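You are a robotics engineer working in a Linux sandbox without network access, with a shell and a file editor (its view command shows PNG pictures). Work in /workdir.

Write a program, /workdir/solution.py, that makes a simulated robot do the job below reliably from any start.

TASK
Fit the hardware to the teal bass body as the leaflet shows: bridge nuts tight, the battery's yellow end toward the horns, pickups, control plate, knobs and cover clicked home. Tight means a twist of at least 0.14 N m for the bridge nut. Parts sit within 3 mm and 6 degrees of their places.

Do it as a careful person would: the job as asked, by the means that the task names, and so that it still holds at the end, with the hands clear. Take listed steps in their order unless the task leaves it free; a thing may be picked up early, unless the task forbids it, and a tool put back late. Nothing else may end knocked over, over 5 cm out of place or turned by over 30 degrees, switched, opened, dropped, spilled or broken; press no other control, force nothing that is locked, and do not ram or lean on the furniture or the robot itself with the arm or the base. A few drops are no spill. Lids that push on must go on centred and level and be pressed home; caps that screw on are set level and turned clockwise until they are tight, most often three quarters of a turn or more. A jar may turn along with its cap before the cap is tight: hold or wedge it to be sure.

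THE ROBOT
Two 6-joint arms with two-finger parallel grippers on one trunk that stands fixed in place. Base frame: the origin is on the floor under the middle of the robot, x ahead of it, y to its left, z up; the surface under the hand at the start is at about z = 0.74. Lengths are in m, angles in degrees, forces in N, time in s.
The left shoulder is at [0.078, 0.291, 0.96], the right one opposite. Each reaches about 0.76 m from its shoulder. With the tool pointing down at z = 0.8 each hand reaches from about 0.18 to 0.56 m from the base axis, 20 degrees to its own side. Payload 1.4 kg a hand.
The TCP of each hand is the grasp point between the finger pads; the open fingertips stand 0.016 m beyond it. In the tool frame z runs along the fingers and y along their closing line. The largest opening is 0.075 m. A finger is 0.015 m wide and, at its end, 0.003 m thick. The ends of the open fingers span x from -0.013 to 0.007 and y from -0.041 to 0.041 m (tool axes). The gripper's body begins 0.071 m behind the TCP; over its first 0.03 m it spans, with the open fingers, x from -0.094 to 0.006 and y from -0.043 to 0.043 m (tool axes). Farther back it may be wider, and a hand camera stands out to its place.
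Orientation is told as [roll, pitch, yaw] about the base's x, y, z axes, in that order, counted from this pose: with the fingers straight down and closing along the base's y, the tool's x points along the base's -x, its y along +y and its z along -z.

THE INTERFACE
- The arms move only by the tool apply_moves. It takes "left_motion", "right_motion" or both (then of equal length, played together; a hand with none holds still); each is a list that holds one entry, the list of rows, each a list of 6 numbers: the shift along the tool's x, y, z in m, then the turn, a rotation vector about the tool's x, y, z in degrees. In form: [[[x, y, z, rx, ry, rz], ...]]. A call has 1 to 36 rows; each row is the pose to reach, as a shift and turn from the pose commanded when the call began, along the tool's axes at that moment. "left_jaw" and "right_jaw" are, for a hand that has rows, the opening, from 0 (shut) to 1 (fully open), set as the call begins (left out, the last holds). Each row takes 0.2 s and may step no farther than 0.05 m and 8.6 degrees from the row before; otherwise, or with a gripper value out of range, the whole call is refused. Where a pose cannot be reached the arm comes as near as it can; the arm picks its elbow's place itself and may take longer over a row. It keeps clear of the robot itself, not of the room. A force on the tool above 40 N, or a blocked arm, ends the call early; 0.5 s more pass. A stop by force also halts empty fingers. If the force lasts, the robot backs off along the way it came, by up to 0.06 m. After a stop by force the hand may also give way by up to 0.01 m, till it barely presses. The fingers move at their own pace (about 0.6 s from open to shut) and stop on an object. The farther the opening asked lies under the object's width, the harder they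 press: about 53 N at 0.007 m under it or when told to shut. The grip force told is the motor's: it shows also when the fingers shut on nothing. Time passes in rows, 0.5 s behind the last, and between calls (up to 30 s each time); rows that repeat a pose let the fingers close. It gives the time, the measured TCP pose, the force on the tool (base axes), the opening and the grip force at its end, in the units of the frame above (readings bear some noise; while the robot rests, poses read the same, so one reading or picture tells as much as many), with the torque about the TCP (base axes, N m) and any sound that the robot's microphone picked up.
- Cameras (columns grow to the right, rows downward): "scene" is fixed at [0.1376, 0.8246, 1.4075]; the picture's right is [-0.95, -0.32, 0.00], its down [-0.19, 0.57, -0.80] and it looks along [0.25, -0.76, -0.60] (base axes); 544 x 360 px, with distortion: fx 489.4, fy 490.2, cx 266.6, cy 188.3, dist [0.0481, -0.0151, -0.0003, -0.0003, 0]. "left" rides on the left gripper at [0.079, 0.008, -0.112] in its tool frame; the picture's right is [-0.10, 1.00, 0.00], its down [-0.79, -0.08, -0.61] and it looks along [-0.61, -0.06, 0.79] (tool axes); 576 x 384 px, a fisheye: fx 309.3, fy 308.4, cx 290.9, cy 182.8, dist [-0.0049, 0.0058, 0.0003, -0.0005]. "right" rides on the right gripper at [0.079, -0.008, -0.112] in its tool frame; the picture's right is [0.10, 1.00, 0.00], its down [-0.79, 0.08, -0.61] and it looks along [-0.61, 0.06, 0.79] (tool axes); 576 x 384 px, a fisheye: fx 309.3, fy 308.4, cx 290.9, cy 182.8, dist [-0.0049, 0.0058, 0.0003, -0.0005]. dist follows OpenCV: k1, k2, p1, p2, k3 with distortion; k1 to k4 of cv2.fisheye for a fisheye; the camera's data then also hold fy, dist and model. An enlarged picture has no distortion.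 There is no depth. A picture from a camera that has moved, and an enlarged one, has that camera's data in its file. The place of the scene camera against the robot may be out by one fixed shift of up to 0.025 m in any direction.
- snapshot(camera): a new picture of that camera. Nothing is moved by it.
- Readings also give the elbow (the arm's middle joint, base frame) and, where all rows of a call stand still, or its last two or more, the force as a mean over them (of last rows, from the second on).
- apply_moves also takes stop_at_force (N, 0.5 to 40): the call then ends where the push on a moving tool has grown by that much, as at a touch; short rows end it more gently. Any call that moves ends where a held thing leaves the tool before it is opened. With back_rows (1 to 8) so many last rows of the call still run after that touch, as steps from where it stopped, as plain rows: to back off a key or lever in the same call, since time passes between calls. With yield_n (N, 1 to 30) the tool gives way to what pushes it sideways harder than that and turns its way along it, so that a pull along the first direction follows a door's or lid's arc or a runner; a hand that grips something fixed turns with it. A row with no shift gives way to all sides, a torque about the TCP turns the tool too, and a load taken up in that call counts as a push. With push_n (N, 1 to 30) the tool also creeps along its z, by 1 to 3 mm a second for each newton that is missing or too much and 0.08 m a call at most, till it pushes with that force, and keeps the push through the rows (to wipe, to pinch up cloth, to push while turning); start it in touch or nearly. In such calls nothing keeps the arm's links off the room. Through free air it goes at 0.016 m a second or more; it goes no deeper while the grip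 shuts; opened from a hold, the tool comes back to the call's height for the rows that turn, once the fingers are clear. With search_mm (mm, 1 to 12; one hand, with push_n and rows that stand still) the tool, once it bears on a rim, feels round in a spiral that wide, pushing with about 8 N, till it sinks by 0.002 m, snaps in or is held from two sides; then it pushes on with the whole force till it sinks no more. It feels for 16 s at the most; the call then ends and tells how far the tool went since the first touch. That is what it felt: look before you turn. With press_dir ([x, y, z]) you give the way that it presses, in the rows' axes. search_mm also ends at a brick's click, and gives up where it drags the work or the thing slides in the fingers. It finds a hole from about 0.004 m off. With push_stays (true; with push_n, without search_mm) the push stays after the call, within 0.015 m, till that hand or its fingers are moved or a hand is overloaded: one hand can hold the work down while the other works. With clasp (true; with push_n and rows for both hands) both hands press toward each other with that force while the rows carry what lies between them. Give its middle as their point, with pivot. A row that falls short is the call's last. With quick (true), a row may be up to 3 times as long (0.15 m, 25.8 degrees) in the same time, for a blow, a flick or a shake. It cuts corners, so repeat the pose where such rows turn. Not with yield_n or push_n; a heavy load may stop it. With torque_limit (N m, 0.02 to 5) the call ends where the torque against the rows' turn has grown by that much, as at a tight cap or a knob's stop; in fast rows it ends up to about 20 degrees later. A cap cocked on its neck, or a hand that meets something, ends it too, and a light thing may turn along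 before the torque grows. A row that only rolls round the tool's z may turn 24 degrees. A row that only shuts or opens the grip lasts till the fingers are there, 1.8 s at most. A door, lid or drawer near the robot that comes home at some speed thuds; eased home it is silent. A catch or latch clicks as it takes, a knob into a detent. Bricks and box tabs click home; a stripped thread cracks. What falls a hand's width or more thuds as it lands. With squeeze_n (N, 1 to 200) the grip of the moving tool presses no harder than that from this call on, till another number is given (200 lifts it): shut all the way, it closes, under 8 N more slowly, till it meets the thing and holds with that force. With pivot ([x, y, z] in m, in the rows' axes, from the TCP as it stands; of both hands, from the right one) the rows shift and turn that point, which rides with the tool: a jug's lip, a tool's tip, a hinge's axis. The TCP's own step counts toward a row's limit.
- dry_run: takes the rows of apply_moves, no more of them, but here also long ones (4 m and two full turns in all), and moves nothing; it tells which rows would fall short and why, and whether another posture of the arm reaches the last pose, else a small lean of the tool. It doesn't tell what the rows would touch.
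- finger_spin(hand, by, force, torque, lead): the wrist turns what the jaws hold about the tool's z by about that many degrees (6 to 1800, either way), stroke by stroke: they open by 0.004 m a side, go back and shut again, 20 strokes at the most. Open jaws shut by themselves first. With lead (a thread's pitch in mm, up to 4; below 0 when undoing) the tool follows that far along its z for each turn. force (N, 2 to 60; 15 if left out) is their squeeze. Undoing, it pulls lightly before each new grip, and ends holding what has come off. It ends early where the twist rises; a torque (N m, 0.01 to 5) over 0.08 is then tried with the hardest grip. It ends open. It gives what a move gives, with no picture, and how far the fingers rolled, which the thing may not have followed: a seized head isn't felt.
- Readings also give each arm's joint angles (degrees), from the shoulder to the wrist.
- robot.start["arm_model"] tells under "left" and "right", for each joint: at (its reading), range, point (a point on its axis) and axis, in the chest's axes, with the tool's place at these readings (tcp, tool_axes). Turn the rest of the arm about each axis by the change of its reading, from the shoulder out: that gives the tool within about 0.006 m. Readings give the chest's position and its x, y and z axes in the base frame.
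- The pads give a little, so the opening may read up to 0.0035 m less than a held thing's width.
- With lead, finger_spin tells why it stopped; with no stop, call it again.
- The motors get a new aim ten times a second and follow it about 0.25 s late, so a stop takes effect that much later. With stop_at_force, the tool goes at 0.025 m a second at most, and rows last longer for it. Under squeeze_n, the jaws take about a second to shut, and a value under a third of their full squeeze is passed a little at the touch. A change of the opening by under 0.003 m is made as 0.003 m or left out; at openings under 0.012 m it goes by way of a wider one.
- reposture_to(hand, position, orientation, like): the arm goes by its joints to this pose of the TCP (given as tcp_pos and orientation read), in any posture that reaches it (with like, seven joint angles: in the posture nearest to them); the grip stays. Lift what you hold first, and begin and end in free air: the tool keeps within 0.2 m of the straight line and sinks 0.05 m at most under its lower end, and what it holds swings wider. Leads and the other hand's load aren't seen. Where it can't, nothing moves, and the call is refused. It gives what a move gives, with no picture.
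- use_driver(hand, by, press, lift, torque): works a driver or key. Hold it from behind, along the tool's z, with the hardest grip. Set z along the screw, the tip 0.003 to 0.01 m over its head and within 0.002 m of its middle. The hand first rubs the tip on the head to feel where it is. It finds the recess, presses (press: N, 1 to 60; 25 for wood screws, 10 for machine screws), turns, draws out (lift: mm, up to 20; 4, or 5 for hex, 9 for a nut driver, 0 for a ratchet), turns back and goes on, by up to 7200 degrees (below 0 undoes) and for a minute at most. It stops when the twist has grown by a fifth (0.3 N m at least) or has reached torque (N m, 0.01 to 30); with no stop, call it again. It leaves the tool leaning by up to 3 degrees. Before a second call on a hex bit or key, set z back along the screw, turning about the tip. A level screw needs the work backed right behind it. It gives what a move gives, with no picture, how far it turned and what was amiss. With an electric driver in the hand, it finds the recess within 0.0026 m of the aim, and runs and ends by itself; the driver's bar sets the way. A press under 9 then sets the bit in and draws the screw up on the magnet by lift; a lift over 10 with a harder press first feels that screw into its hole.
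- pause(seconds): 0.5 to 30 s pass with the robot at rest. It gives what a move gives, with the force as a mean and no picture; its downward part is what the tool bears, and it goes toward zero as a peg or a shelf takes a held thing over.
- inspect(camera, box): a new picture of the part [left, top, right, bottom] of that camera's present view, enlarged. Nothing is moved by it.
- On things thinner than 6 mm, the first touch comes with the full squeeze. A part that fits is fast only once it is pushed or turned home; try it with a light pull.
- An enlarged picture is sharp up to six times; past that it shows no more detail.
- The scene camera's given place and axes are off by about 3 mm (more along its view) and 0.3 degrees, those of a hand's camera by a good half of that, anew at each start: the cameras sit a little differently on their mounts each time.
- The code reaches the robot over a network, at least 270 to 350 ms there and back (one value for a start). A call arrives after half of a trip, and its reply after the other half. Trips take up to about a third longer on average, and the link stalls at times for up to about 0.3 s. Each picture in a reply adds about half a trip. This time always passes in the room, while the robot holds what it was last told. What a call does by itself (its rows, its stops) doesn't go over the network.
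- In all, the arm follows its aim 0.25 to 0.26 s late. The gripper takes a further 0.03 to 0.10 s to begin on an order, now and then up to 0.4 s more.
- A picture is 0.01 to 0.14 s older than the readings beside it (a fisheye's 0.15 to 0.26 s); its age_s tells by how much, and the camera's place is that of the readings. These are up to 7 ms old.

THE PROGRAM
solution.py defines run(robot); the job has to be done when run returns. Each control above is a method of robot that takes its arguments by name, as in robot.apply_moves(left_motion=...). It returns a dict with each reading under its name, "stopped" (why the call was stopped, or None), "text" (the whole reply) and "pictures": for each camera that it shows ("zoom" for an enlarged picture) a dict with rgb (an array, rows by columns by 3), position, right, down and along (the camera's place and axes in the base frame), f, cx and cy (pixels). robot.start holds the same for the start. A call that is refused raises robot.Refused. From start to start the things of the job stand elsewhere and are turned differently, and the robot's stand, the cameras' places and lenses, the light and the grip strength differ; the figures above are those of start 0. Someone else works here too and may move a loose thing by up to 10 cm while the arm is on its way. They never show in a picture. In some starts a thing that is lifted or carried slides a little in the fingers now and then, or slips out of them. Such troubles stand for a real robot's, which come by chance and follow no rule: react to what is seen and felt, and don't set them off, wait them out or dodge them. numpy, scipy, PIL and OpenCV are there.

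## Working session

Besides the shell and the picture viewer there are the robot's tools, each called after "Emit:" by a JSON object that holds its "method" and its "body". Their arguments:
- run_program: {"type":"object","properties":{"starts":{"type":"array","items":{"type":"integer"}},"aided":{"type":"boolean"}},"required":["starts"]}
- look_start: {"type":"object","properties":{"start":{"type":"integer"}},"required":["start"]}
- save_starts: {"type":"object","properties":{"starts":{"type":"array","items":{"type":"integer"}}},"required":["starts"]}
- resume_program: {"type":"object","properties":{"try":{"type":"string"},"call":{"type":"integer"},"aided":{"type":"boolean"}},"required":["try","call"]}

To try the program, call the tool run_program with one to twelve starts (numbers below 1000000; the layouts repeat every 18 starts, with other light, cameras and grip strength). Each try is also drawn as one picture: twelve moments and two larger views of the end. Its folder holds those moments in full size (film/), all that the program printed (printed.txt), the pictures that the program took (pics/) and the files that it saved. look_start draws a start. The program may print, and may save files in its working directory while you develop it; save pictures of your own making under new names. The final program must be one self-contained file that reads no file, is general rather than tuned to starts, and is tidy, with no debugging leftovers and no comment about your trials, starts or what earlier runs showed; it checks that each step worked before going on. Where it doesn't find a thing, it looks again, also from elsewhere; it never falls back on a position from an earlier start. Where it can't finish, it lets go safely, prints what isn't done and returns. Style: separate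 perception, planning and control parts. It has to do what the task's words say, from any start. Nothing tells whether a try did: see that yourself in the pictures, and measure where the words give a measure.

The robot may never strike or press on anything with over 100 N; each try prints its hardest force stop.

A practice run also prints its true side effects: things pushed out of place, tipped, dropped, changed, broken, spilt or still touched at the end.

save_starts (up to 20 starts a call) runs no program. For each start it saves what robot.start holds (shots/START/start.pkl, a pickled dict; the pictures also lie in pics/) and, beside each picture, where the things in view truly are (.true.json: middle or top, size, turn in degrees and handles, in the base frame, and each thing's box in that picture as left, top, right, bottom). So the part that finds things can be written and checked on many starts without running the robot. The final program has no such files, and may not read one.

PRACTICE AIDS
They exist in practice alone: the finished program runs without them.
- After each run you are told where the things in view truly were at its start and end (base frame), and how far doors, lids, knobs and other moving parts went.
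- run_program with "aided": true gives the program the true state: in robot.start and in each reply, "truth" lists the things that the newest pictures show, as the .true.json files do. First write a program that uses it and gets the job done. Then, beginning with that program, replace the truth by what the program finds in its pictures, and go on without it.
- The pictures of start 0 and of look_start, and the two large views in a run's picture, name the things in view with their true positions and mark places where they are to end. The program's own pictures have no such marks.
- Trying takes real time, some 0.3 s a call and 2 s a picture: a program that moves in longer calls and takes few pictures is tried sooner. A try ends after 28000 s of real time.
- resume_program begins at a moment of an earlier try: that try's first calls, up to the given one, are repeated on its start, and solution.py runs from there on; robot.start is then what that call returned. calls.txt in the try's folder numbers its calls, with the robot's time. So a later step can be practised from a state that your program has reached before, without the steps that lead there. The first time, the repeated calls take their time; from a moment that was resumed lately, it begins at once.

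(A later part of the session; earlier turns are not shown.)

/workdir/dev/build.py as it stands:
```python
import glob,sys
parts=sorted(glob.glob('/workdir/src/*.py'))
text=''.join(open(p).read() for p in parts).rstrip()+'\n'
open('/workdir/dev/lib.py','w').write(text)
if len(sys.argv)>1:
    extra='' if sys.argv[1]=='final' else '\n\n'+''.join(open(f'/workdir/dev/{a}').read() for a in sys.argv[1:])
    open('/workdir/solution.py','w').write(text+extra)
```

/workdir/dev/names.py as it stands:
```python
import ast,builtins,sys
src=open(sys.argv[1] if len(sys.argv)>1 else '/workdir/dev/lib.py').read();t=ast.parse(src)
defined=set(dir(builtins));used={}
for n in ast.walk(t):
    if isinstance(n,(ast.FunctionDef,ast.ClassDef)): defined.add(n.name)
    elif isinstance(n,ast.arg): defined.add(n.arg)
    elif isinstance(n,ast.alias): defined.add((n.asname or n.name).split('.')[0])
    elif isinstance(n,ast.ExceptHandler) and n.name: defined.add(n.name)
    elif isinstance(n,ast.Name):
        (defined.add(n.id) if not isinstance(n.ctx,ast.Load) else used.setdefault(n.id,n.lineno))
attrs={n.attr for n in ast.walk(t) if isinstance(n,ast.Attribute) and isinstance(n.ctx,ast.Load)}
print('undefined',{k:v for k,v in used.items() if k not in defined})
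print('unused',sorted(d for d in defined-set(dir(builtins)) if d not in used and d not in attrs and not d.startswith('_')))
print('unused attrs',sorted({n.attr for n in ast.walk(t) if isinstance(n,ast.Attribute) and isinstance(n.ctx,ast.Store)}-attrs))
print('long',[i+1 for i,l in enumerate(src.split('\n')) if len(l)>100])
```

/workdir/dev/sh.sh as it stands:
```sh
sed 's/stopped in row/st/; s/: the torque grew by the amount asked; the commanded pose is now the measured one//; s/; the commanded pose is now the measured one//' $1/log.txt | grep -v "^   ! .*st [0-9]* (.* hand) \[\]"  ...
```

```bash
cd /workdir; sh dev/sh.sh runs/044_start54 | grep -B9 -A3 TROUBLE | cut -c1-210; echo ======; sh dev/sh.sh runs/044_start52 | grep -B30 -A10 TROUBLE | cut -c1-170
```

```text
   ! [252|499]  ['heard: snap']
   bear 18 (-1.8 0.6 -1.8) 0.5 deg F (-0 -0 20)
  measure [256|503] 0.3 [([0.446, 0.0, 0.788], 0)]
CHECKPOINT slim pickup call 257 t 609.8
== bridge 0
  study [265|513] bridge (377 299 758) T0 s0.81 n 2 sup 0.70 col 1.00 sure 9.0
  plan [265|514] left  c1.4 r1.2 w48 o59 0>0 
  sight (1.3 0.8 -1.3) 0.3 deg sup 0.75
   ! [272|520] st 6 (left hand): the held thing left the tool; the comman []
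  TROUBLE [272|520] the left arm was stopped: st 6 (left hand): the held thing left the tool
Trying again: the left arm was stopped: st 6 (left hand): the held thing left the tool.
== bridge 0
  exam pale (378 302 760) 140 ['bridge (377 303 758) T0 s0.76']
--
  measure [450|802] 0.7 [([0.391, 0.16, 0.81], 0)]
CHECKPOINT bridge nut call 451 t 1060.6
== bridge nut 1
  study [462|818] bridge nut (621 443 751) T154 s0.60 n 3 sup 0.56 col 0.89 sure 9.0
  plan [462|821] left ROUGH c3.1 r3.1 w26 o45 -28>-28 rest (385 121 806)
  sight (-0.1 1.6 0.2) 1.6 deg sup 0.63
  study [487|847] bridge nut (389 122 799) T179 s0.60 n 2 sup 0.64 col 0.58 sure 9.0
  plan [487|853] right  c9.7 r3.0 w24 o35 -60>30 rest (388 -53 804)
  sight (-1.6 -1.9 0.6) 1.2 deg sup 0.67
  TROUBLE [496|862] the bridge nut is not in the fingers as it should be
Trying again: the bridge nut is not in the fingers as it should be.
== bridge nut 1
  TROUBLE [516|883] the bridge nut is not where it was
Trying again: the bridge nut is not where it was.
== bridge nut 1
  exam pale (399 132 800) 27 ['bridge nut (400 137 799) T179 s0.56']
--
   aim off (-0.1 -1.9 6.1 -0.2 0.1 -0.2) held (-0.4 -0.1 -0.2 0.2 -0.0 -0.1) 0.69 seat (-0.4 0.4 -0.4) 0.78 0.78
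   aim off (0.2 0.1 -8.4 0.1 1.4 0.3) held (-0.1 -0.0 0.7 -0.1 1.7 0.1) 0.73 seat (-1.8 -0.2 -0.8) 0.00 0.82
   bear 4 (0.3 0.5 -1.5) 0.1 deg F (-0 -0 4)
  measure [731|1200] -0.1 [([0.416, 0.16, 0.806], 0)]
CHECKPOINT saddle call 732 t 1690.4
== saddle 1
  study [743|1214] saddle (576 385 762) T0 s0.57 n 3 sup 0.58 col 0.83 sure 2.3
  plan [743|1214] left  c2.0 r1.6 w16 o27 -15>-15 
  sight (0.3 0.7 -1.3) 0.4 deg sup 0.76
  TROUBLE [750|1219] the left hand is held up on its way down
Trying again: the left hand is held up on its way down.
== saddle 1
  plan [758|1224] left  c4.9 r4.6 w16 o27 -15>-15 
--
CHECKPOINT saddle call 865 t 1917.2
== control plate 0
  study [878|1372] control plate (465 -309 766) T78 s0.59 n 3 sup 0.55 col 1.00 sure 9.0
  plan [878|1375] right  c11.2 r1.6 w22 o33 7>7 rest (362 -252 763)
  sight (1.8 -1.0 0.8) 0.6 deg sup 0.70
  held (0.7 0.3 -0.1 -0.4 -0.6 -0.2) 0.69 w22.4
  held (0.7 1.8 -0.2 0.2 -1.7 0.2) 0.67 w22.4
  plan [896|1395] left  c4.2 r3.7 w46 o57 -64>15 
  sight (3.3 -1.5 2.3) 1.1 deg sup 0.68
  TROUBLE [906|1405] the control plate is not in the fingers as it should be
Trying again: the control plate is not in the fingers as it should be.
== control plate 0
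  study [928|1440] control plate (351 -240 767) T78 s0.59 n 3 sup 0.54 col 0.86 sure 9.0
======
   wring [591|1087] 0.34 before -0.01 turned 3
  measure [596|1091] 0.9 [([0.498, 0.111, 0.81], 0)]
CHECKPOINT bridge nut call 597 t 1433.8
== saddle 0
  study [604|1098] saddle (588 291 762) T0 s0.64 n 2 sup 0.63 col 0.96 sure 2.3
  plan [604|1099] left  c1.8 r1.5 w16 o27 -14>-15 
  sight (1.6 -1.8 1.2) 0.8 deg sup 0.76
  held (-0.4 0.0 -1.6 0.1 1.5 -0.1) 0.87 w15.0
   aim off (0.9 -0.7 12.6 -0.3 1.1 0.1) held (0.3 0.0 0.8 0.1 0.6 -0.1) 0.83 seat (-0.8 -0.1 0.7) 0.81 0.80
   aim off (-0.0 -0.8 5.6 -0.1 -1.3 -0.1) held (0.3 0.0 0.4 0.1 -1.0 -0.1) 0.77 seat (-0.6 0.4 0.3) 0.82 0.78
   aim off (0.7 0.1 -2.0 -0.0 -0.4 -0.1) held (-0.2 -0.0 -0.9 -0.0 -0.2 0.0) 0.82 seat (-1.4 -0.5 -0.2) 0.83 0.77
   aim off (-1.2 -1.3 -0.1 -0.2 0.9 -0.3) held (-0.0 0.0 0.2 0.0 0.8 -0.0) 0.83 seat (-1.2 0.4 -0.1) 0.83 0.77
   aim off (-0.5 0.6 -1.7 0.1 -0.1 -0.2) held (0.1 -0.0 0.2 -0.0 0.0 0.0) 0.83 seat (-1.1 0.2 0.1) 0.83 0.78
   aim off (3.1 -1.9 1.3 -0.7 0.6 0.0) held (0.1 0.1 0.7 0.2 0.8 -0.2) 0.83 seat (-1.1 0.2 -0.1) 0.80 0.78
   aim off (-1.5 0.9 -1.3 0.3 -0.1 0.1) held (-0.1 -0.0 -0.5 -0.0 -0.4 0.0) 0.83 seat (-1.2 0.2 -0.2) 0.83 0.77
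   aim off (-0.9 -0.6 1.3 -0.1 1.0 0.0) held (0.0 0.0 0.5 0.1 0.9 -0.1) 0.80 seat (-0.8 0.8 -0.2) 0.84 0.77
   aim off (-0.5 1.1 -1.5 -0.0 -0.7 -0.1) held (0.0 -0.0 -0.2 -0.0 -0.8 0.0) 0.81 seat (-1.0 0.9 -0.4) 0.86 0.77
   aim off (0.3 -1.0 1.2 -0.3 0.7 0.1) held (0.1 -0.5 0.5 0.0 0.8 -0.1) 0.79 seat (-0.9 0.7 -0.2) 0.85 0.78
   aim off (-0.5 2.1 0.5 0.2 -0.2 0.1) held (-0.1 0.0 -0.6 0.0 -0.6 -0.1) 0.82 seat (-1.1 0.6 0.2) 0.85 0.77
   aim off (-0.7 0.5 -1.6 0.1 -0.3 -0.0) held (0.1 -0.0 -0.1 -0.1 -0.5 0.1) 0.82 seat (-1.3 -0.0 -0.1) 0.83 0.77
   aim off (1.1 -3.3 1.5 -0.2 1.0 -0.3) held (-0.1 -0.0 0.1 -0.0 0.8 -0.0) 0.81 seat (-0.7 0.8 0.1) 0.83 0.79
   aim off (1.5 1.4 -0.1 -0.4 -0.4 -0.2) held (-0.1 -0.0 -0.4 -0.0 -0.4 0.0) 0.81 seat (-0.7 1.0 -0.0) 0.86 0.78
   aim off (-0.9 0.5 -1.4 -0.3 -0.3 0.3) held (0.1 0.0 0.1 0.0 -0.3 -0.0) 0.83 seat (-1.6 -0.6 -0.1) 0.84 0.77
   aim off (1.5 -2.5 1.3 -0.5 0.6 -0.2) held (0.1 0.3 0.7 0.1 0.8 -0.0) 0.78 seat (-0.7 1.2 0.0) 0.83 0.78
   aim off (-0.8 1.5 -1.4 -0.1 -0.5 -0.1) held (-0.1 -0.0 -0.7 -0.0 -0.7 0.0) 0.79 seat (-0.7 1.1 0.3) 0.86 0.77
   aim off (0.2 -0.4 1.0 0.1 0.7 0.2) held (0.1 -0.4 0.6 -0.0 0.8 -0.1) 0.79 seat (-1.6 -0.5 -0.3) 0.81 0.77
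   aim off (1.5 0.2 0.3 -0.1 -0.5 -0.3) held (-0.1 -0.0 -0.4 -0.0 -0.2 0.1) 0.82 seat (-0.8 0.7 -0.0) 0.85 0.77
   aim off (-1.8 0.9 -1.2 0.1 -0.3 0.2) held (0.0 -0.0 -0.1 -0.0 -0.5 0.0) 0.83 seat (-1.1 0.3 0.1) 0.83 0.77
   aim off (0.0 -1.6 1.5 -0.1 0.7 0.2) held (-0.1 -0.1 -0.1 0.0 0.4 -0.0) 0.79 seat (-1.3 0.3 -0.0) 0.83 0.78
   aim off (-0.5 2.1 0.3 0.1 -0.2 0.1) held (0.1 0.0 0.1 0.0 -0.2 -0.0) 0.81 seat (-0.7 1.0 -0.2) 0.86 0.77
  TROUBLE [758|1264] the saddle does not enter its seat
  held (-0.3 0.0 -0.5 -0.0 -3.0 0.0) 0.74 w15.0
Trying again: the saddle does not enter its seat.
== saddle 0
  study [783|1289] saddle (588 289 762) T0 s0.64 n 2 sup 0.62 col 0.99 sure 2.0
  plan [783|1290] left  c4.4 r2.0 w16 o27 15>15 
  sight (-1.2 1.0 0.3) 0.8 deg sup 0.64
  held (-0.0 -0.0 0.8 -0.1 0.1 0.1) 0.60 w15.0
   aim off (2.9 1.2 12.7 0.0 -0.5 -0.4) held (0.3 0.0 -0.4 0.0 -0.3 0.0) 0.67 seat (-2.4 0.1 0.6) 0.00 0.75
   aim off (-0.1 -0.5 5.7 0.0 -0.6 0.1) held (0.4 0.0 -0.7 0.0 -0.5 -0.0) 0.59 seat (-2.3 0.0 0.8) 0.00 0.81
   aim off (1.7 0.9 -8.7 0.3 -2.0 -0.4) held (0.1 0.0 1.0 0.0 -1.7 -0.0) 0.71 seat (-2.0 0.5 0.3) 0.00 0.81
```

```bash
cd /workdir; python3 dev/build.py d_base.py d_log.py d_run.py; python3 dev/names.py | tail -5; cat dev/d_run.py
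```

```text
undefined {}
unused []
unused attrs []
long [610, 614, 973, 1109, 1113, 1161, 1284, 1397, 1593, 2113, 2126, 2128, 2652, 2692, 2748]
import traceback,resource
VERBOSE=False
real_run=run
def a_fit(r,x,f,k,n):
    checkpoint(f.bench,k.name)
wrap(Fitter,'fit',a_fit,lambda f,k,n:print('==',k.name,n))
def b_rec(f):
    print('  TROUBLE',tt(),sys.exc_info()[1]);'view' in LAST and pic('trouble',LAST['view'],[])
wrap(Fitter,'recover',None,b_rec)
wrap(globals(),'calibrate',lambda r,*a:LAST.update(misses=r[1]))
def a_find(r,x,b,pts,*a):
    print('find',len(pts),'missing',{k.name:int(b.missing(k)) for k in LEAFLET_ORDER if b.missing(k)},'exams',ME.get('exams'),tt(),[desc(p) for p in b.loose if p not in x or VERBOSE])
    if not a: checkpoint(b,'inventory')
wrap(Bench,'find_parts',a_find,lambda b,*a:list(b.loose))
wrap(Bench,'set_up',lambda r,x,b:(print('misses',p3(LAST['misses'])),checkpoint(b,'set_up')))
def run(robot):
    b,x=restore(robot);job=Job(Dev(robot)) if b is None else Job.__new__(Job)
    if b is not None:
        job.bench=b;job.fitter=Fitter(b);job.todo=[k for k in LEAFLET_ORDER for _ in k.seats][len(b.fitted):]
        for k,v in vars(Bench(b.link.robot)).items(): vars(b).setdefault(k,v)
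        job.prepare=lambda:b.loose or b.fitted or b.find_parts(b.floor())
    ME['b']=job.bench;globals()['Job']=lambda robot:job
    out=sys.stdout;sys.stdout=open('log.txt','w',buffering=1)
    try: real_run(robot)
    except Exception: traceback.print_exc(file=sys.stdout);traceback.print_exc(limit=-2,file=out)
    sys.stdout=out
    lines=open('log.txt').read().split('\n')
    print('\n'.join(l[:150] for l in lines if l.startswith(('  TROUBLE','Stopped','Not done','All hard'))))
    print('hops',sum(l.startswith('   aim') for l in lines)-2*len(job.bench.fitted),tt(),'cpu %.0f mem %d'%(time.process_time(),resource.getrusage(0).ru_maxrss/1e3))
```

Emit:
{"method": "run_program", "body": {"starts": [55,58,59,64,97,86], "aided": true}}

```text
start 55: the program ran to its end; ended at 1685 s after 652 calls; force stops 0; side effects: none; picture: runs/045_start55/film.png
truly, at the start (base frame, m): bass body middle [0.493, -0.124, 0.782], turned -90.0 degrees; bass bridge middle [0.399, 0.13, 0.757], turned -88.0 degrees; string saddle middle [0.537, 0.101, 0.762], turned 111.0 degrees; string saddle middle [0.48, 0.179, 0.762], turned 76.0 degrees; string saddle middle [0.636, 0.227, 0.762], turned -159.0 degrees; string saddle middle [0.643, 0.116, 0.762], turned -147.0 degrees; bass battery middle [0.628, -0.38, 0.765], turned -90.0 degrees; wide pickup middle [0.413, -0.39, 0.768], turned -90.0 degrees; slim pickup middle [0.436, -0.483, 0.762], turned -126.0 degrees; bridge nut middle [0.548, 0.255, 0.759], turned -27.0 degrees; bridge nut middle [0.487, 0.275, 0.751], turned -5.0 degrees; control plate middle [0.555, -0.459, 0.766], turned -73.0 degrees; dome knob middle [0.545, -0.361, 0.761], turned -59.0 degrees; dome knob middle [0.693, -0.434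, 0.761], turned -149.0 degrees; dome knob middle [0.678, -0.499, 0.761], turned 28.0 degrees; battery cover middle [0.628, -0.47, 0.758], turned -90.0 degrees
truly, at the end (base frame, m): bass body middle [0.493, -0.123, 0.782], turned -90.0 degrees; bass bridge middle [0.497, 0.021, 0.797], turned -90.0 degrees; string saddle middle [0.537, 0.101, 0.762], turned 111.0 degrees; string saddle middle [0.48, 0.179, 0.762], turned 76.0 degrees; string saddle middle [0.636, 0.227, 0.762], turned -159.0 degrees; bass battery middle [0.628, -0.38, 0.765], turned -90.0 degrees; wide pickup middle [0.496, -0.069, 0.788], turned -90.0 degrees; slim pickup middle [0.496, -0.149, 0.788], turned -90.0 degrees; bridge nut middle [0.442, 0.011, 0.81], turned -88.0 degrees; bridge nut middle [0.55, 0.011, 0.81], turned -171.0 degrees; control plate middle [0.555, -0.459, 0.766], turned -73.0 degrees; dome knob middle [0.545, -0.361, 0.761], turned -59.0 degrees; dome knob middle [0.693, -0.434, 0.761], turned -149.0 degrees; dome knob middle [0.678, -0.499, 0.761], turned 28.0 degrees; battery cover middle [0.628, -0.47, 0.758], turned -90.0 degrees; bass board middle [0.603, -0.125, 0.746], turned -90.0 degrees
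  TROUBLE [621|1123] no clear way for the left arm
  TROUBLE [623|1131] no clear way for the left arm
  TROUBLE [625|1141] no clear way for the left arm
  TROUBLE [627|1148] no clear way for the left arm
  TROUBLE [629|1155] no clear way for the left arm
  TROUBLE [631|1164] no clear way for the left arm
  TROUBLE [633|1170] no clear way for the left arm
  TROUBLE [635|1174] no clear way for the left arm
  TROUBLE [637|1179] no clear way for the left arm
  TROUBLE [639|1183] no clear way for the left arm
  TROUBLE [641|1188] no clear way for the left arm
  TROUBLE [643|1193] no clear way for the left arm
  TROUBLE [645|1198] no clear way for the left arm
  TROUBLE [647|1202] no clear way for the left arm
  TROUBLE [649|1206] no clear way for the left arm
Stopped: no clear way for the left arm.
Not done: saddle, saddle, saddle, saddle, control plate, knob, knob, knob, battery, battery cover.
hops 5 [652|1210] cpu 328 mem 478

start 58: the program ran to its end; ended at 2426 s after 1104 calls; force stops 0; side effects: none; picture: runs/045_start58/film.png
truly, at the start (base frame, m): bass body middle [0.399, 0.079, 0.783], turned -93.0 degrees; bass bridge middle [0.362, 0.379, 0.757], turned 32.0 degrees; string saddle middle [0.466, 0.442, 0.762], turned 88.0 degrees; string saddle middle [0.268, 0.433, 0.762], turned -118.0 degrees; string saddle middle [0.508, 0.449, 0.762], turned -116.0 degrees; string saddle middle [0.542, 0.341, 0.762], turned 147.0 degrees; bass battery middle [0.504, -0.171, 0.765], turned 99.0 degrees; wide pickup middle [0.314, -0.176, 0.768], turned 179.0 degrees; slim pickup middle [0.398, -0.201, 0.762], turned 64.0 degrees; bridge nut middle [0.57, 0.457, 0.759], turned -3.0 degrees; bridge nut middle [0.527, 0.398, 0.759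], turned -132.0 degrees; control plate middle [0.431, -0.266, 0.766], turned -1.0 degrees; dome knob middle [0.56, -0.175, 0.761], turned 116.0 degrees; dome knob middle [0.533, -0.309, 0.761], turned -41.0 degrees; dome knob middle [0.237, -0.18, 0.761], turned -108.0 degrees; battery cover middle [0.611, -0.274, 0.758], turned 159.0 degrees
truly, at the end (base frame, m): bass body middle [0.399, 0.079, 0.783], turned -93.0 degrees; bass bridge middle [0.41, 0.224, 0.797], turned -93.0 degrees; string saddle middle [0.438, 0.212, 0.806], turned 87.0 degrees; string saddle middle [0.4, 0.214, 0.806], turned -92.0 degrees; string saddle middle [0.419, 0.212, 0.806], turned -93.0 degrees; string saddle middle [0.381, 0.213, 0.808], turned 87.0 degrees; bass battery middle [0.5, 0.148, 0.785], turned -93.0 degrees; wide pickup middle [0.405, 0.133, 0.788], turned -93.0 degrees; slim pickup middle [0.401, 0.053, 0.788], turned 87.0 degrees; bridge nut middle [0.355, 0.216, 0.81], turned 131.0 degrees; bridge nut middle [0.463, 0.21, 0.81], turned 169.0 degrees; control plate middle [0.306, 0.168, 0.791], turned 87.0 degrees; dome knob middle [0.308, 0.208, 0.807], turned -140.0 degrees; dome knob middle [0.306, 0.168, 0.807], turned 47.0 degrees; dome knob middle [0.304, 0.128, 0.807], turned 96.0 degrees; battery cover middle [0.501, 0.148, 0.798], turned -93.0 degrees
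  TROUBLE [814|1168] the knob does not lie as it did
All hardware is fitted.
hops 17 [1104|1497] cpu 245 mem 642

start 59: the program ran to its end; ended at 2765 s after 1233 calls; force stops 0; side effects: none; picture: runs/045_start59/film.png
truly, at the start (base frame, m): bass body middle [0.465, -0.02, 0.782], turned -92.0 degrees; bass bridge middle [0.41, 0.254, 0.757], turned -92.0 degrees; string saddle middle [0.614, 0.321, 0.762], turned 1.0 degrees; string saddle middle [0.497, 0.34, 0.762], turned -40.0 degrees; string saddle middle [0.563, 0.276, 0.762], turned 24.0 degrees; string saddle middle [0.671, 0.257, 0.762], turned 44.0 degrees; bass battery middle [0.653, -0.261, 0.765], turned 174.0 degrees; wide pickup middle [0.648, -0.369, 0.768], turned -18.0 degrees; slim pickup middle [0.33, -0.354, 0.762], turned 59.0 degrees; bridge nut middle [0.303, 0.116, 0.749], turned 69.0 degrees; bridge nut middle [0.382, 0.356, 0.759], turned -175.0 degrees; control plate middle [0.48, -0.332, 0.766], turned 98.0 degrees; dome knob middle [0.537, -0.25, 0.761], turned -18.0 degrees; dome knob middle [0.422, -0.442, 0.749], turned -48.0 degrees; dome knob middle [0.537, -0.445, 0.749], turned 10.0 degrees; battery cover middle [0.587, -0.371, 0.758], turned -92.0 degrees
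truly, at the end (base frame, m): bass body middle [0.466, -0.019, 0.782], turned -92.0 degrees; bass bridge middle [0.474, 0.126, 0.797], turned -92.0 degrees; string saddle middle [0.445, 0.116, 0.806], turned -92.0 degrees; string saddle middle [0.464, 0.116, 0.806], turned -92.0 degrees; string saddle middle [0.483, 0.115, 0.806], turned 87.0 degrees; string saddle middle [0.502, 0.114, 0.806], turned 88.0 degrees; bass battery middle [0.567, 0.05, 0.785], turned -92.0 degrees; wide pickup middle [0.471, 0.034, 0.788], turned -93.0 degrees; slim pickup middle [0.467, -0.046, 0.788], turned 88.0 degrees; bridge nut middle [0.528, 0.112, 0.81], turned 145.0 degrees; bridge nut middle [0.42, 0.116, 0.81], turned 121.0 degrees; control plate middle [0.372, 0.068, 0.791], turned 87.0 degrees; dome knob middle [0.37, 0.028, 0.807], turned 25.0 degrees; dome knob middle [0.374, 0.108, 0.807], turned -150.0 degrees; dome knob middle [0.372, 0.068, 0.807], turned -57.0 degrees; battery cover middle [0.566, 0.05, 0.798], turned -92.0 degrees
  TROUBLE [829|1251] the control plate is not in the fingers as it should be
All hardware is fitted.
hops 22 [1233|1661] cpu 317 mem 532

start 64: the program ran to its end; ended at 2636 s after 1263 calls; force stops 0; side effects: none; picture: runs/045_start64/film.png
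truly, at the start (base frame, m): bass body middle [0.393, -0.024, 0.782], turned -90.0 degrees; bass bridge middle [0.328, 0.248, 0.757], turned -90.0 degrees; string saddle middle [0.431, 0.385, 0.747], turned 9.0 degrees; string saddle middle [0.582, 0.339, 0.762], turned -170.0 degrees; string saddle middle [0.463, 0.305, 0.762], turned -120.0 degrees; string saddle middle [0.589, 0.235, 0.762], turned 23.0 degrees; bass battery middle [0.513, -0.271, 0.765], turned 101.0 degrees; wide pickup middle [0.313, -0.29, 0.768], turned -90.0 degrees; slim pickup middle [0.506, -0.399, 0.762], turned -114.0 degrees; bridge nut middle [0.436, 0.207, 0.759], turned -11.0 degrees; bridge nut middle [0.306, 0.314, 0.759], turned -40.0 degrees; control plate middle [0.41, -0.33, 0.77], turned -90.0 degrees; dome knob middle [0.452, -0.254, 0.761], turned 51.0 degrees; dome knob middle [0.21, -0.264, 0.749], turned 3.0 degrees; dome knob middle [0.267, -0.425, 0.749], turned 8.0 degrees; battery cover middle [0.579, -0.336, 0.758], turned 6.0 degrees
truly, at the end (base frame, m): bass body middle [0.393, -0.024, 0.782], turned -90.0 degrees; bass bridge middle [0.396, 0.122, 0.797], turned -90.0 degrees; string saddle middle [0.406, 0.111, 0.806], turned -90.0 degrees; string saddle middle [0.386, 0.111, 0.806], turned 90.0 degrees; string saddle middle [0.367, 0.111, 0.806], turned -90.0 degrees; string saddle middle [0.424, 0.111, 0.806], turned 90.0 degrees; wide pickup middle [0.396, 0.03, 0.788], turned -91.0 degrees; slim pickup middle [0.396, -0.05, 0.788], turned 90.0 degrees; bridge nut middle [0.45, 0.11, 0.81], turned -33.0 degrees; bridge nut middle [0.342, 0.11, 0.81], turned -99.0 degrees; control plate middle [0.296, 0.06, 0.791], turned -90.0 degrees; dome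 knob middle [0.296, 0.02, 0.807], turned 97.0 degrees; dome knob middle [0.296, 0.1, 0.807], turned 85.0 degrees; dome knob middle [0.296, 0.06, 0.807], turned -137.0 degrees; battery cover middle [0.491, 0.05, 0.798], turned 90.0 degrees; plectrum tin middle [0.278, -0.48, 0.748], turned -84.0 degrees
  TROUBLE [288|590] the left arm was stopped: stopped in row 5 (left hand): the held thing left the tool; the commanded pose is now the measured one
  TROUBLE [675|1049] the saddle does not lie as it did
  TROUBLE [692|1063] the saddle is not where it was
All hardware is fitted.
hops 23 [1263|1663] cpu 326 mem 538

start 97: the program ran to its end; ended at 2429 s after 1123 calls; force stops 0; side effects: none; picture: runs/045_start97/film.png
truly, at the start (base frame, m): bass body middle [0.343, -0.024, 0.782], turned -90.0 degrees; bass bridge middle [0.389, 0.278, 0.757], turned -6.0 degrees; string saddle middle [0.168, 0.158, 0.747], turned 90.0 degrees; string saddle middle [0.535, 0.273, 0.762], turned -147.0 degrees; string saddle middle [0.224, 0.387, 0.748], turned 48.0 degrees; string saddle middle [0.443, 0.245, 0.762], turned -90.0 degrees; bass battery middle [0.495, -0.303, 0.765], turned 43.0 degrees; wide pickup middle [0.263, -0.29, 0.768], turned -90.0 degrees; slim pickup middle [0.291, -0.366, 0.762], turned -24.0 degrees; bridge nut middle [0.444, 0.375, 0.751], turned -172.0 degrees; bridge nut middle [0.492, 0.301, 0.759], turned 168.0 degrees; control plate middle [0.36, -0.33, 0.77], turned -90.0 degrees; dome knob middle [0.548, -0.281, 0.761], turned 51.0 degrees; dome knob middle [0.561, -0.372, 0.761], turned 74.0 degrees; dome knob middle [0.402, -0.4, 0.761], turned -123.0 degrees; battery cover middle [0.502, -0.417, 0.758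], turned 123.0 degrees
truly, at the end (base frame, m): bass body middle [0.343, -0.024, 0.782], turned -90.0 degrees; bass bridge middle [0.345, 0.122, 0.797], turned -90.0 degrees; string saddle middle [0.373, 0.111, 0.806], turned -90.0 degrees; string saddle middle [0.336, 0.111, 0.806], turned -90.0 degrees; string saddle middle [0.354, 0.111, 0.806], turned -89.0 degrees; string saddle middle [0.316, 0.111, 0.806], turned -90.0 degrees; wide pickup middle [0.346, 0.03, 0.788], turned -90.0 degrees; slim pickup middle [0.346, -0.05, 0.788], turned 90.0 degrees; bridge nut middle [0.399, 0.11, 0.81], turned -80.0 degrees; bridge nut middle [0.291, 0.11, 0.81], turned 176.0 degrees; control plate middle [0.246, 0.06, 0.791], turned 90.0 degrees; dome knob middle [0.245, 0.1, 0.807], turned 113.0 degrees; dome knob middle [0.246, 0.06, 0.807], turned 164.0 degrees; dome knob middle [0.246, 0.02, 0.807], turned 150.0 degrees; battery cover middle [0.441, 0.05, 0.798], turned -90.0 degrees; plectrum tin middle [0.228, -0.48, 0.748], turned -84.0 degrees
All hardware is fitted.
hops 16 [1123|1579] cpu 304 mem 549

start 86: the program ran to its end; ended at 2210 s after 1086 calls; force stops 0; side effects: none; picture: runs/045_start86/film.png
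truly, at the start (base frame, m): bass body middle [0.357, -0.069, 0.782], turned -90.0 degrees; bass bridge middle [0.294, 0.203, 0.757], turned -90.0 degrees; string saddle middle [0.181, 0.147, 0.748], turned 51.0 degrees; string saddle middle [0.427, 0.267, 0.762], turned 22.0 degrees; string saddle middle [0.436, 0.298, 0.762], turned 158.0 degrees; string saddle middle [0.425, 0.156, 0.762], turned -67.0 degrees; bass battery middle [0.516, -0.353, 0.765], turned 4.0 degrees; wide pickup middle [0.249, -0.345, 0.768], turned -83.0 degrees; slim pickup middle [0.275, -0.415, 0.768], turned -90.0 degrees; bridge nut middle [0.265, 0.283, 0.759], turned -23.0 degrees; bridge nut middle [0.35, 0.288, 0.759], turned 73.0 degrees; control plate middle [0.372, -0.376, 0.77], turned -90.0 degrees; dome knob middle [0.579, -0.328, 0.761], turned 11.0 degrees; dome knob middle [0.57, -0.44, 0.761], turned -174.0 degrees; dome knob middle [0.446, -0.373, 0.761], turned 140.0 degrees; battery cover middle [0.47, -0.464, 0.757], turned -46.0 degrees
truly, at the end (base frame, m): bass body middle [0.357, -0.069, 0.782], turned -90.0 degrees; bass bridge middle [0.361, 0.076, 0.797], turned -90.0 degrees; string saddle middle [0.389, 0.065, 0.806], turned 89.0 degrees; string saddle middle [0.37, 0.065, 0.806], turned 89.0 degrees; string saddle middle [0.332, 0.066, 0.806], turned 90.0 degrees; string saddle middle [0.352, 0.065, 0.806], turned -90.0 degrees; wide pickup middle [0.36, -0.015, 0.788], turned -90.0 degrees; slim pickup middle [0.36, -0.095, 0.788], turned -91.0 degrees; bridge nut middle [0.415, 0.064, 0.81], turned 29.0 degrees; bridge nut middle [0.307, 0.065, 0.81], turned 95.0 degrees; control plate middle [0.261, 0.015, 0.791], turned 89.0 degrees; dome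 knob middle [0.26, -0.025, 0.807], turned -169.0 degrees; dome knob middle [0.261, 0.055, 0.807], turned 64.0 degrees; dome knob middle [0.261, 0.015, 0.807], turned 34.0 degrees; battery cover middle [0.455, 0.004, 0.798], turned 90.0 degrees; plectrum tin middle [0.228, -0.53, 0.748], turned -84.0 degrees
truly, parts that move: mailer left inner wall turns from 90 (shut) to 0 (open) degrees: 0 at the start, 0 to 0 on the way, 0 at the end
  TROUBLE [634|946] the saddle does not show in the fingers
All hardware is fitted.
hops 29 [1086|1399] cpu 218 mem 549
```

```bash
cd /workdir; sh dev/sh.sh runs/045_start55 | grep -m1 -B22 -A12 TROUBLE | cut -c1-210; tail -12 runs/045_start55/calls.txt | cut -c1-200; echo ======; sh dev/sh.sh runs/045_start58 | sed -n '/== saddle/,/== control/p' | cut -c1-170
```

```text
   aim off (-0.6 0.1 -4.0 0.8 -0.3 -0.0) held (0.5 -0.2 -0.3 -0.0 -0.7 0.0) 0.54 seat (0.2 -0.2 -0.5) 0.88 0.71
   bear 4 (-0.5 -0.6 -0.1) 0.3 deg F (1 -1 6)
  measure [319|765] 6.7 [([0.442, 0.01, 0.816], 0)]
   ! [412|881] st 6 (left hand): the torque grew by the amount asked; the []
   wring [415|884] 0.33 before 0.00 turned 2
  measure [420|887] 0.6 [([0.443, 0.01, 0.81], 0)]
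CHECKPOINT bridge nut call 421 t 1119.6
== bridge nut 1
  study [431|900] bridge nut (487 274 751) T55 s0.69 n 3 sup 0.61 col 1.00 sure 9.0
  plan [431|901] left  c6.7 r4.6 w24 o35 -13>37 
  sight (0.7 0.2 2.4) 0.5 deg sup 0.55
  held (2.9 -1.4 1.5 -0.5 -5.1 -0.7) 0.73 w21.3
   aim off (-7.6 0.2 3.8 -0.0 1.5 0.0) held (-1.0 1.4 0.4 -0.5 0.3 -0.1) 0.74 seat (1.1 -0.7 0.9) 0.56 0.81
   aim off (0.2 -1.2 7.2 0.7 0.1 0.0) held (-0.0 -0.2 -0.5 -0.4 -0.6 -0.4) 0.74 seat (1.9 0.6 0.9) 0.55 0.79
   aim off (2.2 -0.1 -4.4 0.1 0.2 0.0) held (0.8 0.0 -0.8 -0.2 0.2 -0.1) 0.80 seat (-0.5 -0.9 1.6) 0.53 0.59
   bear 4 (-0.5 -0.8 -0.9) 0.3 deg F (2 -0 5)
  measure [462|927] 6.9 [([0.551, 0.01, 0.816], 0)]
   ! [605|1108] st 17 (left hand): the torque grew by the amount asked; th []
   wring [613|1116] 0.32 before 0.03 turned 10
  measure [620|1121] -0.2 [([0.55, 0.011, 0.81], 0)]
CHECKPOINT bridge nut call 621 t 1593.3
== saddle 0
  TROUBLE [621|1123] no clear way for the left arm
Trying again: no clear way for the left arm.
== saddle 0
  TROUBLE [623|1131] no clear way for the left arm
Trying again: no clear way for the left arm.
== saddle 0
  TROUBLE [625|1141] no clear way for the left arm
Trying again: no clear way for the left arm.
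== saddle 0
  TROUBLE [627|1148] no clear way for the left arm
Trying again: no clear way for the left arm.
== saddle 0
  TROUBLE [629|1155] no clear way for the left arm
641 1653.4 s apply_moves
642 1657.5 s apply_moves
643 1659.1 s apply_moves
644 1663.2 s apply_moves
645 1664.8 s apply_moves
646 1669.1 s apply_moves
647 1670.6 s apply_moves
648 1674.8 s apply_moves
649 1676.3 s apply_moves
650 1680.3 s apply_moves
651 1681.8 s apply_moves
652 1684.9 s apply_moves
======
== saddle 0
  study [589|928] saddle (540 344 762) T0 s0.66 n 2 sup 0.59 col 0.97 sure 1.6
  plan [589|929] left  c1.4 r1.3 w16 o27 -8>-8 
  sight (1.7 1.0 -0.3) 1.6 deg sup 0.68
  held (-1.2 -0.0 0.1 -0.2 0.1 0.3) 0.78 w15.0
   aim off (-3.7 -2.2 12.6 -0.5 0.2 0.2) held (0.0 -0.0 0.2 -0.0 0.3 0.0) 0.72 seat (2.5 0.1 0.6) 0.77 0.76
   aim off (-0.2 -1.3 6.3 0.1 -0.3 -0.2) held (-0.0 0.0 -0.4 0.0 -0.2 -0.0) 0.70 seat (3.0 1.3 0.5) 0.78 0.76
   aim off (0.9 -0.1 -4.3 0.3 0.9 0.0) held (-0.1 -0.0 -0.1 -0.0 0.8 0.0) 0.71 seat (2.5 1.1 0.1) 0.79 0.73
  measure [618|952] 3.0 [([0.381, 0.215, 0.806], 0)]
   bear 8 (-1.3 0.6 -0.2) 0.4 deg F (0 1 10)
  measure [628|959] -0.8 [([0.381, 0.215, 0.806], 0)]
CHECKPOINT saddle call 629 t 1489.2
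== saddle 1
  study [638|973] saddle (265 437 762) T0 s0.71 n 3 sup 0.52 col 0.97 sure 3.6
  plan [638|973] left  c1.3 r1.1 w16 o27 -8>-8 
  sight (2.3 0.2 0.0) 1.4 deg sup 0.71
  held (-1.1 0.2 0.4 -0.2 0.7 0.2) 0.69 w15.0
   aim off (-7.6 11.8 13.1 1.7 1.3 0.7) held (0.0 -0.4 -0.0 0.2 0.2 -0.0) 0.71 seat (2.5 -1.4 0.3) 0.67 0.82
   aim off (1.9 -12.4 -0.2 -1.4 -0.4 -0.6) held (-0.1 0.1 0.3 -0.1 -0.5 0.0) 0.62 seat (0.9 -0.5 0.6) 0.75 0.78
   aim off (1.0 0.2 -7.6 -0.0 1.4 -0.0) held (-0.1 -0.0 -0.0 -0.0 0.8 0.0) 0.63 seat (0.4 -0.9 0.2) 0.79 0.76
   bear 4 (-0.1 -0.0 -1.0) 0.4 deg F (-1 0 4)
  measure [667|999] 0.5 [([0.4, 0.214, 0.806], 0)]
CHECKPOINT saddle call 668 t 1556.3
== saddle 2
  study [679|1015] saddle (508 453 762) T0 s0.57 n 3 sup 0.58 col 0.95 sure 2.8
  plan [679|1015] left  c1.4 r1.2 w16 o27 -8>-8 
  sight (1.2 -1.8 1.0) 1.0 deg sup 0.73
  held (-0.2 0.1 1.5 0.0 0.6 -0.1) 0.69 w15.0
   aim off (-2.4 0.7 14.2 0.0 0.7 0.2) held (-0.2 0.1 -0.0 0.1 0.4 -0.2) 0.69 seat (1.2 -0.9 0.5) 0.71 0.83
   aim off (0.3 1.4 4.7 0.4 0.6 0.1) held (-0.1 0.2 0.1 -0.0 0.7 -0.0) 0.69 seat (0.4 -1.6 0.5) 0.75 0.84
   aim off (1.3 -0.1 -5.9 -0.2 -0.8 0.0) held (0.1 0.0 0.1 0.0 -0.3 -0.1) 0.69 seat (0.3 -1.5 0.0) 0.77 0.83
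  measure [707|1037] 0.2 [([0.419, 0.212, 0.806], 0)]
CHECKPOINT saddle call 708 t 1629.4
== saddle 3
  study [718|1049] saddle (465 446 762) T0 s0.57 n 3 sup 0.59 col 0.84 sure 3.3
  plan [718|1049] left  c1.3 r1.1 w16 o27 -7>-8 
  sight (2.0 -1.5 1.2) 1.1 deg sup 0.65
  held (-0.7 0.1 1.2 0.0 0.4 -0.1) 0.76 w15.0
   aim off (2.0 -1.2 13.5 -0.3 0.2 0.1) held (-0.2 -0.2 -0.2 0.0 0.1 0.0) 0.67 seat (1.1 -0.9 0.5) 0.79 0.87
   aim off (-1.8 0.6 4.4 0.4 1.3 -0.2) held (-0.1 -0.2 0.3 0.1 1.2 0.0) 0.67 seat (0.9 -1.8 0.4) 0.76 0.87
   aim off (1.4 -0.2 -8.7 0.2 -0.6 -0.1) held (0.2 -0.0 0.6 -0.0 -0.5 0.0) 0.64 seat (0.3 -2.0 0.1) 0.75 0.88
   bear 4 (0.1 0.2 -1.9) 0.2 deg F (0 0 4)
  measure [748|1077] -0.6 [([0.438, 0.212, 0.806], 0)]
CHECKPOINT saddle call 749 t 1700.1
== control plate 0
```

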